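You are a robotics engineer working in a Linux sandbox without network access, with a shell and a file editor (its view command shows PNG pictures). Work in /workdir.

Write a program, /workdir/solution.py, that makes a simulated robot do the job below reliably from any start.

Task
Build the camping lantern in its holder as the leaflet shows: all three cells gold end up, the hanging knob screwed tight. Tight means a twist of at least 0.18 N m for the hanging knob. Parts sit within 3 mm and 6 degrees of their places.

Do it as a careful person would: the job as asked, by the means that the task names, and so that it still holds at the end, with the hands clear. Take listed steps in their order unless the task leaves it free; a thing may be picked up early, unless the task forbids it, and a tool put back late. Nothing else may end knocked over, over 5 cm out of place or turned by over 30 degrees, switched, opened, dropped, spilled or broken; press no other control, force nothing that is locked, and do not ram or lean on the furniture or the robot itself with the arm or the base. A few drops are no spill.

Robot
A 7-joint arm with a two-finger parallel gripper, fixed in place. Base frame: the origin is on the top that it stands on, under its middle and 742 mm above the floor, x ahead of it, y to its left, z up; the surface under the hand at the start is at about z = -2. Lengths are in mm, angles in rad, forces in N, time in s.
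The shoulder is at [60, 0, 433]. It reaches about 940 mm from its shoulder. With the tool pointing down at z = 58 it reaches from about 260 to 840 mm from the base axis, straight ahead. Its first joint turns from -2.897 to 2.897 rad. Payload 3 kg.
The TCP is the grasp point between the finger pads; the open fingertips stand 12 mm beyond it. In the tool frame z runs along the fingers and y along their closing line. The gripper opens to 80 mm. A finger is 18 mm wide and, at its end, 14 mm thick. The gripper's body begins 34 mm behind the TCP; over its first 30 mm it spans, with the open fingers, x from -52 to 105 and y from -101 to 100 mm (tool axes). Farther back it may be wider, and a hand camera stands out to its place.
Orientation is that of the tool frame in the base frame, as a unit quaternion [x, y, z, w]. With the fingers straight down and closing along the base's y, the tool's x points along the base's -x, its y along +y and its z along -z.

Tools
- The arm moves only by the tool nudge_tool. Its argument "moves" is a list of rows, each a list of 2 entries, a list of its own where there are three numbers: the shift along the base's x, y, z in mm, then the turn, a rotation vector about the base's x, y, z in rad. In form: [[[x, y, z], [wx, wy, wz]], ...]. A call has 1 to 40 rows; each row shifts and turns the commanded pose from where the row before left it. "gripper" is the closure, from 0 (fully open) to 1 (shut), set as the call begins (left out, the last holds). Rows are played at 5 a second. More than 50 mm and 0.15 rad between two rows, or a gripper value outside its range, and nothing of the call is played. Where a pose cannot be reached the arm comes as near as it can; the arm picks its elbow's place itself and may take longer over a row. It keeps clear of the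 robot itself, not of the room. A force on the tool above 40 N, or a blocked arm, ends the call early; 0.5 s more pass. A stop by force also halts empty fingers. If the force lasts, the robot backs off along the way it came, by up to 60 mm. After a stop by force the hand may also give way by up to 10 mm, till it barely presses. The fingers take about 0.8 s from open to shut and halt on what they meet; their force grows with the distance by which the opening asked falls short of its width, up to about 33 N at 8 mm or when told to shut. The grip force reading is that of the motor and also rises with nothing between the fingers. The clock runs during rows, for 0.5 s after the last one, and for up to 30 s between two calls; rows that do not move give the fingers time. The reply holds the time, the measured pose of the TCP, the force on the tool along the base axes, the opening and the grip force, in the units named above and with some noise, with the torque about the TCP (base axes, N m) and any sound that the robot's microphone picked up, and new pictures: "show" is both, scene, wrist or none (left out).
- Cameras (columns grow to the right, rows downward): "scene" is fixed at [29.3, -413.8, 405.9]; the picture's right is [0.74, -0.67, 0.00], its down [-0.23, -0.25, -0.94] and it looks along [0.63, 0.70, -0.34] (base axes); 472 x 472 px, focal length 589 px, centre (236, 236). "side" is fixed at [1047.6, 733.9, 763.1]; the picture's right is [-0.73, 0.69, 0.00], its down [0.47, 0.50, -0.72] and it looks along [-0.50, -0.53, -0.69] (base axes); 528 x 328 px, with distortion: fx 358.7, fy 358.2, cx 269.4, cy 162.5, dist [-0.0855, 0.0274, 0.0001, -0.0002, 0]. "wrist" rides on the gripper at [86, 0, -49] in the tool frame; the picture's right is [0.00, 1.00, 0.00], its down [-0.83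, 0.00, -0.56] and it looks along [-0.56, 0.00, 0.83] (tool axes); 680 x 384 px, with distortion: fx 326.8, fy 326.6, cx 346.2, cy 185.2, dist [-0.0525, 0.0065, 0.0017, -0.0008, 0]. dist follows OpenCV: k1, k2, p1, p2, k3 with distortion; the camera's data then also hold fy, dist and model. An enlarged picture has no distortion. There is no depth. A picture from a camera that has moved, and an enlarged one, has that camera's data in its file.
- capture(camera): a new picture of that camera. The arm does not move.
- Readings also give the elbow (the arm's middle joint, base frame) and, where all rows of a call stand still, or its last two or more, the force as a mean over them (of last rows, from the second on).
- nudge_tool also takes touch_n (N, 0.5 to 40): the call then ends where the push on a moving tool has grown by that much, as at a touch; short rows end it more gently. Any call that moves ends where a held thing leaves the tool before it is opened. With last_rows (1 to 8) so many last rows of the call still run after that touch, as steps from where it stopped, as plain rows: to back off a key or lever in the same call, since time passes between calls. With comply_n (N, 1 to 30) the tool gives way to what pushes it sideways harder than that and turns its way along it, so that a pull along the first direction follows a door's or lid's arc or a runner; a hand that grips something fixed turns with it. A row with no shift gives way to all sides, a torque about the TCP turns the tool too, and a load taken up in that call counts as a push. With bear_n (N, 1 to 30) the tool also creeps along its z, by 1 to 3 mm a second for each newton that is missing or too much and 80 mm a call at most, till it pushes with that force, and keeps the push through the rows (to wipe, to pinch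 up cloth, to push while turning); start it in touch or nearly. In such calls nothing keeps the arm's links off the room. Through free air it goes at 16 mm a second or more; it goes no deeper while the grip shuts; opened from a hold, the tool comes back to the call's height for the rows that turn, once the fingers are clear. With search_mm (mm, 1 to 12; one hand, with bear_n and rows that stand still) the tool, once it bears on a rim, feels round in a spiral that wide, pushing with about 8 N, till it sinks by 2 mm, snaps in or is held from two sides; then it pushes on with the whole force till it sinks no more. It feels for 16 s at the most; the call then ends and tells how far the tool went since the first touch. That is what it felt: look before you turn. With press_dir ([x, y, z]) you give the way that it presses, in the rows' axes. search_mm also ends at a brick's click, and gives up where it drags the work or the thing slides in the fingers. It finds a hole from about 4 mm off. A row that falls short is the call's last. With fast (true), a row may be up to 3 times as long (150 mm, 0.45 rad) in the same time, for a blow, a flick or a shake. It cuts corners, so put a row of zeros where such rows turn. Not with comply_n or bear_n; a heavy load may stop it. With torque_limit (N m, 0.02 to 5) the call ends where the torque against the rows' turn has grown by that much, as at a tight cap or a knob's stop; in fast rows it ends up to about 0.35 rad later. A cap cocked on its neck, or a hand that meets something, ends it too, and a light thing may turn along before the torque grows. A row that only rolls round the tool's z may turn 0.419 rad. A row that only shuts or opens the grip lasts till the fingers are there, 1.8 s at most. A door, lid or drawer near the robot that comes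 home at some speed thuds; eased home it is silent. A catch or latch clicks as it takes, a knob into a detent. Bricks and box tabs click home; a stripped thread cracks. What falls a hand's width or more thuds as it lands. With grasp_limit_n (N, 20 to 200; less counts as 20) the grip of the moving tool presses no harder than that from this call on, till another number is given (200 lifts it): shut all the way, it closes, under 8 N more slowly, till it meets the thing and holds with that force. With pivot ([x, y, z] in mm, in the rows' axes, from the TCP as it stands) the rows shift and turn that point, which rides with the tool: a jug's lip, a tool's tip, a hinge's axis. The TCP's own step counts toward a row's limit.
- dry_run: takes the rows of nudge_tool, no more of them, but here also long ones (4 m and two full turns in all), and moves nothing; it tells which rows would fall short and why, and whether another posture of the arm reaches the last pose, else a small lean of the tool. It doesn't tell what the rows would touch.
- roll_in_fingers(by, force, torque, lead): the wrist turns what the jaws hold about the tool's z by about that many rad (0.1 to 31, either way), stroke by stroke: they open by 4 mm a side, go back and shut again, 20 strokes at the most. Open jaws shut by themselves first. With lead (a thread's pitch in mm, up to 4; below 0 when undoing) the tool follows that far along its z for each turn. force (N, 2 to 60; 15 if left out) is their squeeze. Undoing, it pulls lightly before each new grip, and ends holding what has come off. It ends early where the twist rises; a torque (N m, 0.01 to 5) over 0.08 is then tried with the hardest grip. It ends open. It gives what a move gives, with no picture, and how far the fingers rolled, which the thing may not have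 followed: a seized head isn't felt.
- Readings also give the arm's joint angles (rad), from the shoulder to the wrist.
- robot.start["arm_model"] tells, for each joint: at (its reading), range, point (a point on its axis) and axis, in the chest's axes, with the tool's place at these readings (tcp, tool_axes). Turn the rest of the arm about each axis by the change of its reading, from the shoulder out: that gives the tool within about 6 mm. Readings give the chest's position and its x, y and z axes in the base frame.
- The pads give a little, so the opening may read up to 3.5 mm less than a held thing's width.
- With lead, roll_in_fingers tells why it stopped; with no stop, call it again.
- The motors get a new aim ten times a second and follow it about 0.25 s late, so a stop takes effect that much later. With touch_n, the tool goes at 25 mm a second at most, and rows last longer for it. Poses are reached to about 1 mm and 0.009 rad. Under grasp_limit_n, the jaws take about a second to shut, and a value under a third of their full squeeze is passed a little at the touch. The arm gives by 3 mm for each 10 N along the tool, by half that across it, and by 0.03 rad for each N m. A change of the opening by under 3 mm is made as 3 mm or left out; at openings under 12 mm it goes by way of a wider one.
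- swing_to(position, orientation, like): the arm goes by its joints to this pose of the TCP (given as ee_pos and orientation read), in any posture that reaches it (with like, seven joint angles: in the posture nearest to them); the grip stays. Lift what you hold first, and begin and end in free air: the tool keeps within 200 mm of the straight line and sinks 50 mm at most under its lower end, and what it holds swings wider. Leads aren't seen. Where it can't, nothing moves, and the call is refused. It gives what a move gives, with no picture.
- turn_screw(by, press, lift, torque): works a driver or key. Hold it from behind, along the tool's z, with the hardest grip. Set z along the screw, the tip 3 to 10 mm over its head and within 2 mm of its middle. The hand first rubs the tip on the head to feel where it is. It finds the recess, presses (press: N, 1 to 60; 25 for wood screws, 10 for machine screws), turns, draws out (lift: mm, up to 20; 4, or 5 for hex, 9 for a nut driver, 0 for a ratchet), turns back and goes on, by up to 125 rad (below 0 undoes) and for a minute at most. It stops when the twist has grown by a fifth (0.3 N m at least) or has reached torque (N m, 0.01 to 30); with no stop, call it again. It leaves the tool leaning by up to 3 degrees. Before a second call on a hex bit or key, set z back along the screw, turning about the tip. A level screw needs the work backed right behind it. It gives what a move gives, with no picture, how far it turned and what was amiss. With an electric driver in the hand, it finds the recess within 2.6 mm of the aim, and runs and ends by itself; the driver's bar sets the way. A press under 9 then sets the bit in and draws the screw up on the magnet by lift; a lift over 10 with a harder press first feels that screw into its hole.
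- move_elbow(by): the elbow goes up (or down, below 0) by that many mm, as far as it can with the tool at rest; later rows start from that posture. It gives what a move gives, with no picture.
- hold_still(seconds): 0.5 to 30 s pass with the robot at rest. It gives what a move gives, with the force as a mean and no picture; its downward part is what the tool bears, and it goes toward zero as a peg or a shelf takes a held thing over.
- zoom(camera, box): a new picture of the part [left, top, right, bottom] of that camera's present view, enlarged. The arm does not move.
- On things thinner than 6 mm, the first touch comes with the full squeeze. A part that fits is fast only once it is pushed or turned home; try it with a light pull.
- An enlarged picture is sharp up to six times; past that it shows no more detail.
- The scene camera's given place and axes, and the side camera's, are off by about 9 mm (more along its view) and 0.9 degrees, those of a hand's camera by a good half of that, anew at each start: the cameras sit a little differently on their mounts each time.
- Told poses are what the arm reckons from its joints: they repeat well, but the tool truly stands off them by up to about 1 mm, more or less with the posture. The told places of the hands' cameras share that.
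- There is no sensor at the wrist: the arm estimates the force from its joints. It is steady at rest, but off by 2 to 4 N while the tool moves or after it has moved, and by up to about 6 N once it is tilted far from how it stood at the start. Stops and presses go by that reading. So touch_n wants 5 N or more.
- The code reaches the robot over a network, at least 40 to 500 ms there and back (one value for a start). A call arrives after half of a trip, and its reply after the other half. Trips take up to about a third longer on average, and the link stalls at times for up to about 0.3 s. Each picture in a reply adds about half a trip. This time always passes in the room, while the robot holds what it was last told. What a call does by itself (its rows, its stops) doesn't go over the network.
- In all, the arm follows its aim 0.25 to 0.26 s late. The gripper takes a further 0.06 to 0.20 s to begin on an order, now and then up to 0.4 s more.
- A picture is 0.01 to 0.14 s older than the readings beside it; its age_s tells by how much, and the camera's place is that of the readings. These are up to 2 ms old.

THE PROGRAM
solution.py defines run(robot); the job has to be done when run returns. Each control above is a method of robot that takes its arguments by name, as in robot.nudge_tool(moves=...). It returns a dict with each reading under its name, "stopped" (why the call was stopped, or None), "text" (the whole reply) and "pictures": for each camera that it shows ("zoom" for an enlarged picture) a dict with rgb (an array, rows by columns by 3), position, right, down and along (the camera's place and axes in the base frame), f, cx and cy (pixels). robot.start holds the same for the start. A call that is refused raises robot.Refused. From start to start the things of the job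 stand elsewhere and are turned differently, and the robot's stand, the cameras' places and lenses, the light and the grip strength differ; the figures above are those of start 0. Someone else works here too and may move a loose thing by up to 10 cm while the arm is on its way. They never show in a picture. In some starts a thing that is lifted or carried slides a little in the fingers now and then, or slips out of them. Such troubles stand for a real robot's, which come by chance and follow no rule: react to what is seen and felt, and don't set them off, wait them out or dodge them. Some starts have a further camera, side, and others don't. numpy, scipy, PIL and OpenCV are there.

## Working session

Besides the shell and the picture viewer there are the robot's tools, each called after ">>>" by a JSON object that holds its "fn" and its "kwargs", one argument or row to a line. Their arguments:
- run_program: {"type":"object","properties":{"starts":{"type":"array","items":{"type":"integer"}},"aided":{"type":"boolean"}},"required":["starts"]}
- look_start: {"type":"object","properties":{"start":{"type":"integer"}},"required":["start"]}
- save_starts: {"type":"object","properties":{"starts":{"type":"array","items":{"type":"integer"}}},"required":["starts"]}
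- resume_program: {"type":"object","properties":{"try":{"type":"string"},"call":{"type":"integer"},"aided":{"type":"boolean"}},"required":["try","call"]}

Start 0 reads:
time: 0.0
ee_pos: [427.3, 336.2, 340.7]
orientation: [0.0, 1.0, 0.0, 0.0]
ft_force: [0.0, 0.0, 0.0]
torque: [0.0, 0.0, 0.0]
finger_gap: 80.0
grasp_force: 0.1
joint angles: [0.719, -0.026, 0.021, 2.354, 0.0, 0.815, 0.742]
elbow: [114.0, 49.9, 751.1]
chest position: [-0.2, 0.0, 433.1]
chest axes: [[1.0, 0.0001, 0.0], [-0.0001, 1.0, 0.0], [0.0, 0.0, 1.0]]
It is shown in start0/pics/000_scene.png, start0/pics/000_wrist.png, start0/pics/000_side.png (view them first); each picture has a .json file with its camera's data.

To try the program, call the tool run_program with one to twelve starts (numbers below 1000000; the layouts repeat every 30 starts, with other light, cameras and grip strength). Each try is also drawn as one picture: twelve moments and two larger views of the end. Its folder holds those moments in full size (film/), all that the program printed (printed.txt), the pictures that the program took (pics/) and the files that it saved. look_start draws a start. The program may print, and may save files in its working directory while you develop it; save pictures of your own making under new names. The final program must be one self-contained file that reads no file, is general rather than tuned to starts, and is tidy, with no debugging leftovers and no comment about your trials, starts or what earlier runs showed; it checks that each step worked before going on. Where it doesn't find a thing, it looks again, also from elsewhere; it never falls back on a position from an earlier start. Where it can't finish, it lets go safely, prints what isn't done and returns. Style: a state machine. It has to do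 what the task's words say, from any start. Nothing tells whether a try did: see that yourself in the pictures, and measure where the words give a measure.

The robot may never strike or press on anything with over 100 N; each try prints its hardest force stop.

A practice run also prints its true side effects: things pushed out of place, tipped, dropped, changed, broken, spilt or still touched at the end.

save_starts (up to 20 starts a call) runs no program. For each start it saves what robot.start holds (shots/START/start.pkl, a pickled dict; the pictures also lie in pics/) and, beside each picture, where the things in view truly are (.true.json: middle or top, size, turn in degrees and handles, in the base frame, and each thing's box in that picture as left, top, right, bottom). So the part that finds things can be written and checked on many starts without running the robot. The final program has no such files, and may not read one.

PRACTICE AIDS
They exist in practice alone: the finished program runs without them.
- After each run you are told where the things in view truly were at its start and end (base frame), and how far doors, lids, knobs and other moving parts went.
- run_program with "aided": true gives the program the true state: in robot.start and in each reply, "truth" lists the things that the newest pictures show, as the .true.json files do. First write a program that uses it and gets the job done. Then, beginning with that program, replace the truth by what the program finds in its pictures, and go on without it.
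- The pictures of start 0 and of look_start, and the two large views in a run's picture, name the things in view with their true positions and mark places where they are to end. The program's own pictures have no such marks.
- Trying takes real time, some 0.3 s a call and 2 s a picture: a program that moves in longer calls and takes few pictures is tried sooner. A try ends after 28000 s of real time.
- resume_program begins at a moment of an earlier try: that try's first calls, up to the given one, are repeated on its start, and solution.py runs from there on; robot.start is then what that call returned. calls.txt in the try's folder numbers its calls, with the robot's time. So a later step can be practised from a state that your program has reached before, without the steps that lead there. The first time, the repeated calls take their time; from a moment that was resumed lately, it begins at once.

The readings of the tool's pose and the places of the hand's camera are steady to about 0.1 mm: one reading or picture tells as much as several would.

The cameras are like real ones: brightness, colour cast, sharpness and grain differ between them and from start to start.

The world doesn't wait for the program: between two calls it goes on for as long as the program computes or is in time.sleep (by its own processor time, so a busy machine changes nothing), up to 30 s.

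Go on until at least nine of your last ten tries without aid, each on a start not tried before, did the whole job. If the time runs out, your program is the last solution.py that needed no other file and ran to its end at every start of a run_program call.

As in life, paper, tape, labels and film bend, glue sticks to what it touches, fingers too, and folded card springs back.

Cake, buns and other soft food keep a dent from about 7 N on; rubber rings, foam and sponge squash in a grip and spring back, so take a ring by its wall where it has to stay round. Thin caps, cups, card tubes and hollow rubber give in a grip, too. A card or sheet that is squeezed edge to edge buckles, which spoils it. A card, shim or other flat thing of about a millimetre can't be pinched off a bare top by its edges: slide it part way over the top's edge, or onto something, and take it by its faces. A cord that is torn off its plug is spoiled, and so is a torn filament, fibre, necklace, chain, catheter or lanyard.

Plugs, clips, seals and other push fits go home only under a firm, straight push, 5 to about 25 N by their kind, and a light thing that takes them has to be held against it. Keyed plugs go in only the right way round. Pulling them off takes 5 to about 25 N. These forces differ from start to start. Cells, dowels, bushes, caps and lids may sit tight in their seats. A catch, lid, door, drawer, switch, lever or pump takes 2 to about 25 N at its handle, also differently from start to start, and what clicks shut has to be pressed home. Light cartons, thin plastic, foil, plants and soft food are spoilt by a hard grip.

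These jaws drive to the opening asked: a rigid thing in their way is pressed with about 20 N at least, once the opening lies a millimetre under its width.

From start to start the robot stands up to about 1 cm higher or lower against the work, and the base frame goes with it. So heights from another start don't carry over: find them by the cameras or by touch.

```bash
cd /workdir && ls -laR . | head -50 && cat start0/pics/*.json; nproc; free -g; python3 -c "import cv2, numpy, scipy; print(cv2.__version__, numpy.__version__, scipy.__version__)"
```

```text
.:
total 16
drwxr-xr-x  4 agent agent 4096 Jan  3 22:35 .
drwxr-xr-x 22 root  root  4096 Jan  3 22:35 ..
drwxr-xr-x  2 agent agent 4096 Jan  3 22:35 pics
drwxr-xr-x  3 agent agent 4096 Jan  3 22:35 start0

./pics:
total 8
drwxr-xr-x 2 agent agent 4096 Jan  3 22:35 .
drwxr-xr-x 4 agent agent 4096 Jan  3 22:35 ..

./start0:
total 12
drwxr-xr-x 3 agent agent 4096 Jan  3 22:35 .
drwxr-xr-x 4 agent agent 4096 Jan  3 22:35 ..
drwxr-xr-x 2 agent agent 4096 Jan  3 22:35 pics

./start0/pics:
total 880
drwxr-xr-x 2 agent agent   4096 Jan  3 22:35 .
drwxr-xr-x 3 agent agent   4096 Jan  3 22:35 ..
-rw-r--r-- 1 agent agent    195 Jan  1  1970 000_scene.json
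-rw-r--r-- 1 agent agent 334481 Jan  1  1970 000_scene.png
-rw-r--r-- 1 agent agent    270 Jan  1  1970 000_side.json
-rw-r--r-- 1 agent agent 230976 Jan  1  1970 000_side.png
-rw-r--r-- 1 agent agent    273 Jan  1  1970 000_wrist.json
-rw-r--r-- 1 agent agent 310524 Jan  1  1970 000_wrist.png
{"position": [29.3, -413.8, 405.9], "right": [0.7435, -0.6687, 0.0], "down": [-0.2284, -0.2539, -0.9399], "along": [0.6285, 0.6988, -0.3415], "f": 589.4, "cx": 236.0, "cy": 236.0, "age_s": 0.049}{"position": [1047.6, 733.9, 763.1], "right": [-0.728, 0.6855, 0.0], "down": [0.473, 0.5024, -0.7238], "along": [-0.4962, -0.5269, -0.69], "f": 358.7, "cx": 269.4, "cy": 162.5, "fy": 358.2, "dist": [-0.0855, 0.0274, 0.0001, -0.0002, 0], "model": "radial", "age_s": 0.04}{"position": [341.8, 336.5, 390.2], "right": [0.0008, 1.0, -0.0007], "down": [0.8268, -0.0003, 0.5624], "along": [0.5624, -0.0011, -0.8268], "f": 326.8, "cx": 346.2, "cy": 185.2, "fy": 326.6, "dist": [-0.0525, 0.0065, 0.0017, -0.0008, 0], "model": "radial", "age_s": 0.026}2
               total        used        free      shared  buff/cache   available
Mem:               3           0           3           0           0           3
Swap:              0           0           0
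4.12.0 2.3.5 1.16.1
```

View /workdir/start0/pics/000_scene.png

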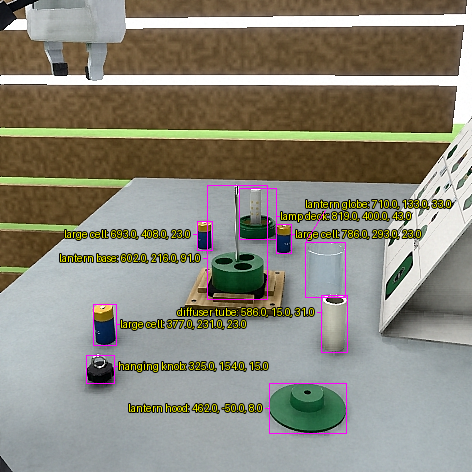

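View /workdir/start0/pics/000_wrist.png

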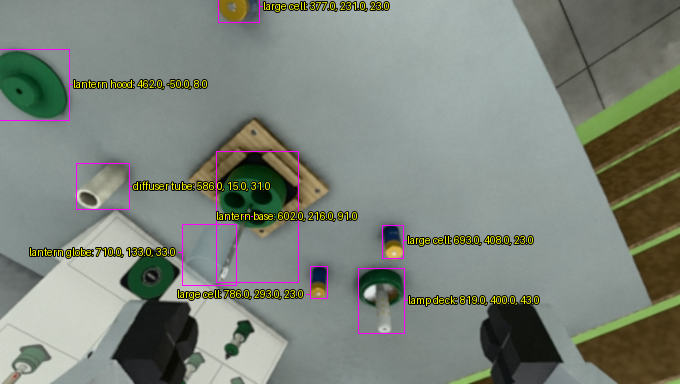

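View /workdir/start0/pics/000_side.png

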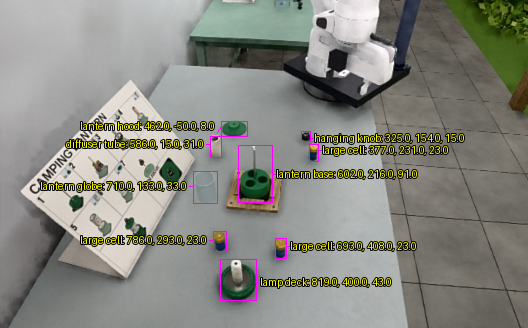

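>>> {"fn": "save_starts", "kwargs": {
  "starts": [0,1,2,3,4,5,6,7,8,9,10,11,12,13,14,15,16,17,18,19]
}}

```text
shots/0: start.pkl, pics/000_scene.true.json, pics/000_wrist.true.json, pics/000_side.true.json
shots/1: start.pkl, pics/000_scene.true.json, pics/000_wrist.true.json, pics/000_side.true.json
shots/2: start.pkl, pics/000_scene.true.json, pics/000_wrist.true.json, pics/000_side.true.json
shots/3: start.pkl, pics/000_scene.true.json, pics/000_wrist.true.json, pics/000_side.true.json
shots/4: start.pkl, pics/000_scene.true.json, pics/000_wrist.true.json, pics/000_side.true.json
shots/5: start.pkl, pics/000_scene.true.json, pics/000_wrist.true.json, pics/000_side.true.json
shots/6: start.pkl, pics/000_scene.true.json, pics/000_wrist.true.json, pics/000_side.true.json
shots/7: start.pkl, pics/000_scene.true.json, pics/000_wrist.true.json, pics/000_side.true.json
shots/8: start.pkl, pics/000_scene.true.json, pics/000_wrist.true.json, pics/000_side.true.json
shots/9: start.pkl, pics/000_scene.true.json, pics/000_wrist.true.json, pics/000_side.true.json
shots/10: start.pkl, pics/000_scene.true.json, pics/000_wrist.true.json, pics/000_side.true.json
shots/11: start.pkl, pics/000_scene.true.json, pics/000_wrist.true.json, pics/000_side.true.json
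shots/12: start.pkl, pics/000_scene.true.json, pics/000_wrist.true.json, pics/000_side.true.json
shots/13: start.pkl, pics/000_scene.true.json, pics/000_wrist.true.json, pics/000_side.true.json
shots/14: start.pkl, pics/000_scene.true.json, pics/000_wrist.true.json, pics/000_side.true.json
shots/15: start.pkl, pics/000_scene.true.json, pics/000_wrist.true.json, pics/000_side.true.json
shots/16: start.pkl, pics/000_scene.true.json, pics/000_wrist.true.json, pics/000_side.true.json
shots/17: start.pkl, pics/000_scene.true.json, pics/000_wrist.true.json, pics/000_side.true.json
shots/18: start.pkl, pics/000_scene.true.json, pics/000_wrist.true.json, pics/000_side.true.json
shots/19: start.pkl, pics/000_scene.true.json, pics/000_wrist.true.json, pics/000_side.true.json
```

```bash
cd /workdir && ls -R shots | head -30; cat shots/0/pics/*true.json | head -c 6000
```

```text
shots:
0
1
10
11
12
13
14
15
16
17
18
19
2
3
4
5
6
7
8
9

shots/0:
pics
start.pkl

shots/0/pics:
000_scene.json
000_scene.png
000_scene.true.json
{"time_s": 0.0, "things": [{"name": "large cell", "centre": [377.0, 231.0, 23.0], "size": [26.0, 26.0, 50.0], "yaw": -133.0, "tilt": 0, "foot_top_z": [-2.0, 48.0], "box": [93, 304, 116, 345]}, {"name": "large cell", "centre": [693.0, 408.0, 23.0], "size": [26.0, 26.0, 50.0], "yaw": -146.0, "tilt": 0, "foot_top_z": [-2.0, 48.0], "box": [197, 221, 212, 250]}, {"name": "large cell", "centre": [786.0, 293.0, 23.0], "size": [26.0, 26.0, 50.0], "yaw": 38.0, "tilt": 0, "foot_top_z": [-2.0, 48.0], "box": [276, 224, 291, 253]}, {"name": "lamp deck", "centre": [819.0, 400.0, 43.0], "size": [80.0, 80.0, 90.0], "yaw": -56.0, "tilt": 0, "foot_top_z": [-2.0, 88.0], "box": [239, 188, 276, 239]}, {"name": "diffuser tube", "centre": [586.0, 15.0, 31.0], "size": [30.0, 30.0, 67.0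], "yaw": -30.0, "tilt": 0, "foot_top_z": [-2.0, 65.0], "box": [321, 295, 347, 352]}, {"name": "lantern globe", "centre": [710.0, 133.0, 33.0], "size": [58.0, 58.0, 70.0], "yaw": 168.0, "tilt": 0, "foot_top_z": [-2.0, 68.0], "box": [305, 242, 345, 297]}, {"name": "lantern hood", "centre": [462.0, -50.0, 8.0], "size": [84.0, 84.0, 20.0], "yaw": 159.0, "tilt": 0, "foot_top_z": [-2.0, 18.0], "box": [269, 383, 346, 433]}, {"name": "hanging knob", "centre": [325.0, 154.0, 15.0], "size": [31.0, 31.0, 34.0], "yaw": -39.0, "tilt": 0, "foot_top_z": [-2.0, 32.0], "box": [86, 355, 114, 383]}, {"name": "lantern base", "centre": [602.0, 216.0, 91.0], "size": [86.0, 86.0, 163.0], "yaw": -140.0, "tilt": 0, "foot_top_z": [10.0, 173.0], "box": [207, 185, 267, 299]}]}{"time_s": 0.0, "things": [{"name": "large cell", "centre": [377.0, 231.0, 23.0], "size": [26.0, 26.0, 50.0], "yaw": -133.0, "tilt": 0, "foot_top_z": [-2.0, 48.0], "box": [309, 144, 318, 161]}, {"name": "large cell", "centre": [693.0, 408.0, 23.0], "size": [26.0, 26.0, 50.0], "yaw": -146.0, "tilt": 0, "foot_top_z": [-2.0, 48.0], "box": [275, 238, 286, 258]}, {"name": "large cell", "centre": [786.0, 293.0, 23.0], "size": [26.0, 26.0, 50.0], "yaw": 38.0, "tilt": 0, "foot_top_z": [-2.0, 48.0], "box": [213, 231, 226, 251]}, {"name": "lamp deck", "centre": [819.0, 400.0, 43.0], "size": [80.0, 80.0, 90.0], "yaw": -56.0, "tilt": 0, "foot_top_z": [-2.0, 88.0], "box": [220, 259, 256, 300]}, {"name": "diffuser tube", "centre": [586.0, 15.0, 31.0], "size": [30.0, 30.0, 67.0], "yaw": -30.0, "tilt": 0, "foot_top_z": [-2.0, 65.0], "box": [210, 136, 221, 157]}, {"name": "lantern globe", "centre": [710.0, 133.0, 33.0], "size": [58.0, 58.0, 70.0], "yaw": 168.0, "tilt": 0, "foot_top_z": [-2.0, 68.0], "box": [193, 171, 217, 203]}, {"name": "lantern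 hood", "centre": [462.0, -50.0, 8.0], "size": [84.0, 84.0, 20.0], "yaw": 159.0, "tilt": 0, "foot_top_z": [-2.0, 18.0], "box": [221, 121, 247, 136]}, {"name": "hanging knob", "centre": [325.0, 154.0, 15.0], "size": [31.0, 31.0, 34.0], "yaw": -39.0, "tilt": 0, "foot_top_z": [-2.0, 32.0], "box": [301, 131, 310, 141]}, {"name": "lantern base", "centre": [602.0, 216.0, 91.0], "size": [86.0, 86.0, 163.0], "yaw": -140.0, "tilt": 0, "foot_top_z": [10.0, 173.0], "box": [238, 145, 272, 202]}]}{"time_s": 0.0, "things": [{"name": "large cell", "centre": [377.0, 231.0, 23.0], "size": [26.0, 26.0, 50.0], "yaw": -133.0, "tilt": 0, "foot_top_z": [-2.0, 48.0], "box": [218, -12, 259, 22]}, {"name": "large cell", "centre": [693.0, 408.0, 23.0], "size": [26.0, 26.0, 50.0], "yaw": -146.0, "tilt": 0, "foot_top_z": [-2.0, 48.0], "box": [382, 225, 403, 258]}, {"name": "large cell", "centre": [786.0, 293.0, 23.0], "size": [26.0, 26.0, 50.0], "yaw": 38.0, "tilt": 0, "foot_top_z": [-2.0, 48.0], "box": [310, 266, 327, 298]}, {"name": "lamp deck", "centre": [819.0, 400.0, 43.0], "size": [80.0, 80.0, 90.0], "yaw": -56.0, "tilt": 0, "foot_top_z": [-2.0, 88.0], "box": [358, 268, 404, 333]}, {"name": "diffuser tube", "centre": [586.0, 15.0, 31.0], "size": [30.0, 30.0, 67.0], "yaw": -30.0, "tilt": 0, "foot_top_z": [-2.0, 65.0], "box": [76, 163, 129, 209]}, {"name": "lantern globe", "centre": [710.0, 133.0, 33.0], "size": [58.0, 58.0, 70.0], "yaw": 168.0, "tilt": 0, "foot_top_z": [-2.0, 68.0], "box": [182, 224, 236, 285]}, {"name": "lantern hood", "centre": [462.0, -50.0, 8.0], "size": [84.0, 84.0, 20.0], "yaw": 159.0, "tilt": 0, "foot_top_z": [-2.0, 18.0], "box": [-8, 49, 69, 120]}, {"name": "hanging knob", "centre": [325.0, 154.0, 15.0], "size": [31.0, 31.0, 34.0], "yaw": -39.0, "tilt": 0, "foot_top_z":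 [-2.0, 32.0]}, {"name": "lantern base", "centre": [602.0, 216.0, 91.0], "size": [86.0, 86.0, 163.0], "yaw": -140.0, "tilt": 0, "foot_top_z": [10.0, 173.0], "box": [216, 151, 298, 282]}]}
```

>>> {"fn": "save_starts", "kwargs": {
  "starts": [20,21,22,23,24,25,26,27,28,29]
}}

```text
shots/20: start.pkl, pics/000_scene.true.json, pics/000_wrist.true.json, pics/000_side.true.json
shots/21: start.pkl, pics/000_scene.true.json, pics/000_wrist.true.json, pics/000_side.true.json
shots/22: start.pkl, pics/000_scene.true.json, pics/000_wrist.true.json, pics/000_side.true.json
shots/23: start.pkl, pics/000_scene.true.json, pics/000_wrist.true.json, pics/000_side.true.json
shots/24: start.pkl, pics/000_scene.true.json, pics/000_wrist.true.json, pics/000_side.true.json
shots/25: start.pkl, pics/000_scene.true.json, pics/000_wrist.true.json, pics/000_side.true.json
shots/26: start.pkl, pics/000_scene.true.json, pics/000_wrist.true.json, pics/000_side.true.json
shots/27: start.pkl, pics/000_scene.true.json, pics/000_wrist.true.json, pics/000_side.true.json
shots/28: start.pkl, pics/000_scene.true.json, pics/000_wrist.true.json, pics/000_side.true.json
shots/29: start.pkl, pics/000_scene.true.json, pics/000_wrist.true.json, pics/000_side.true.json
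```

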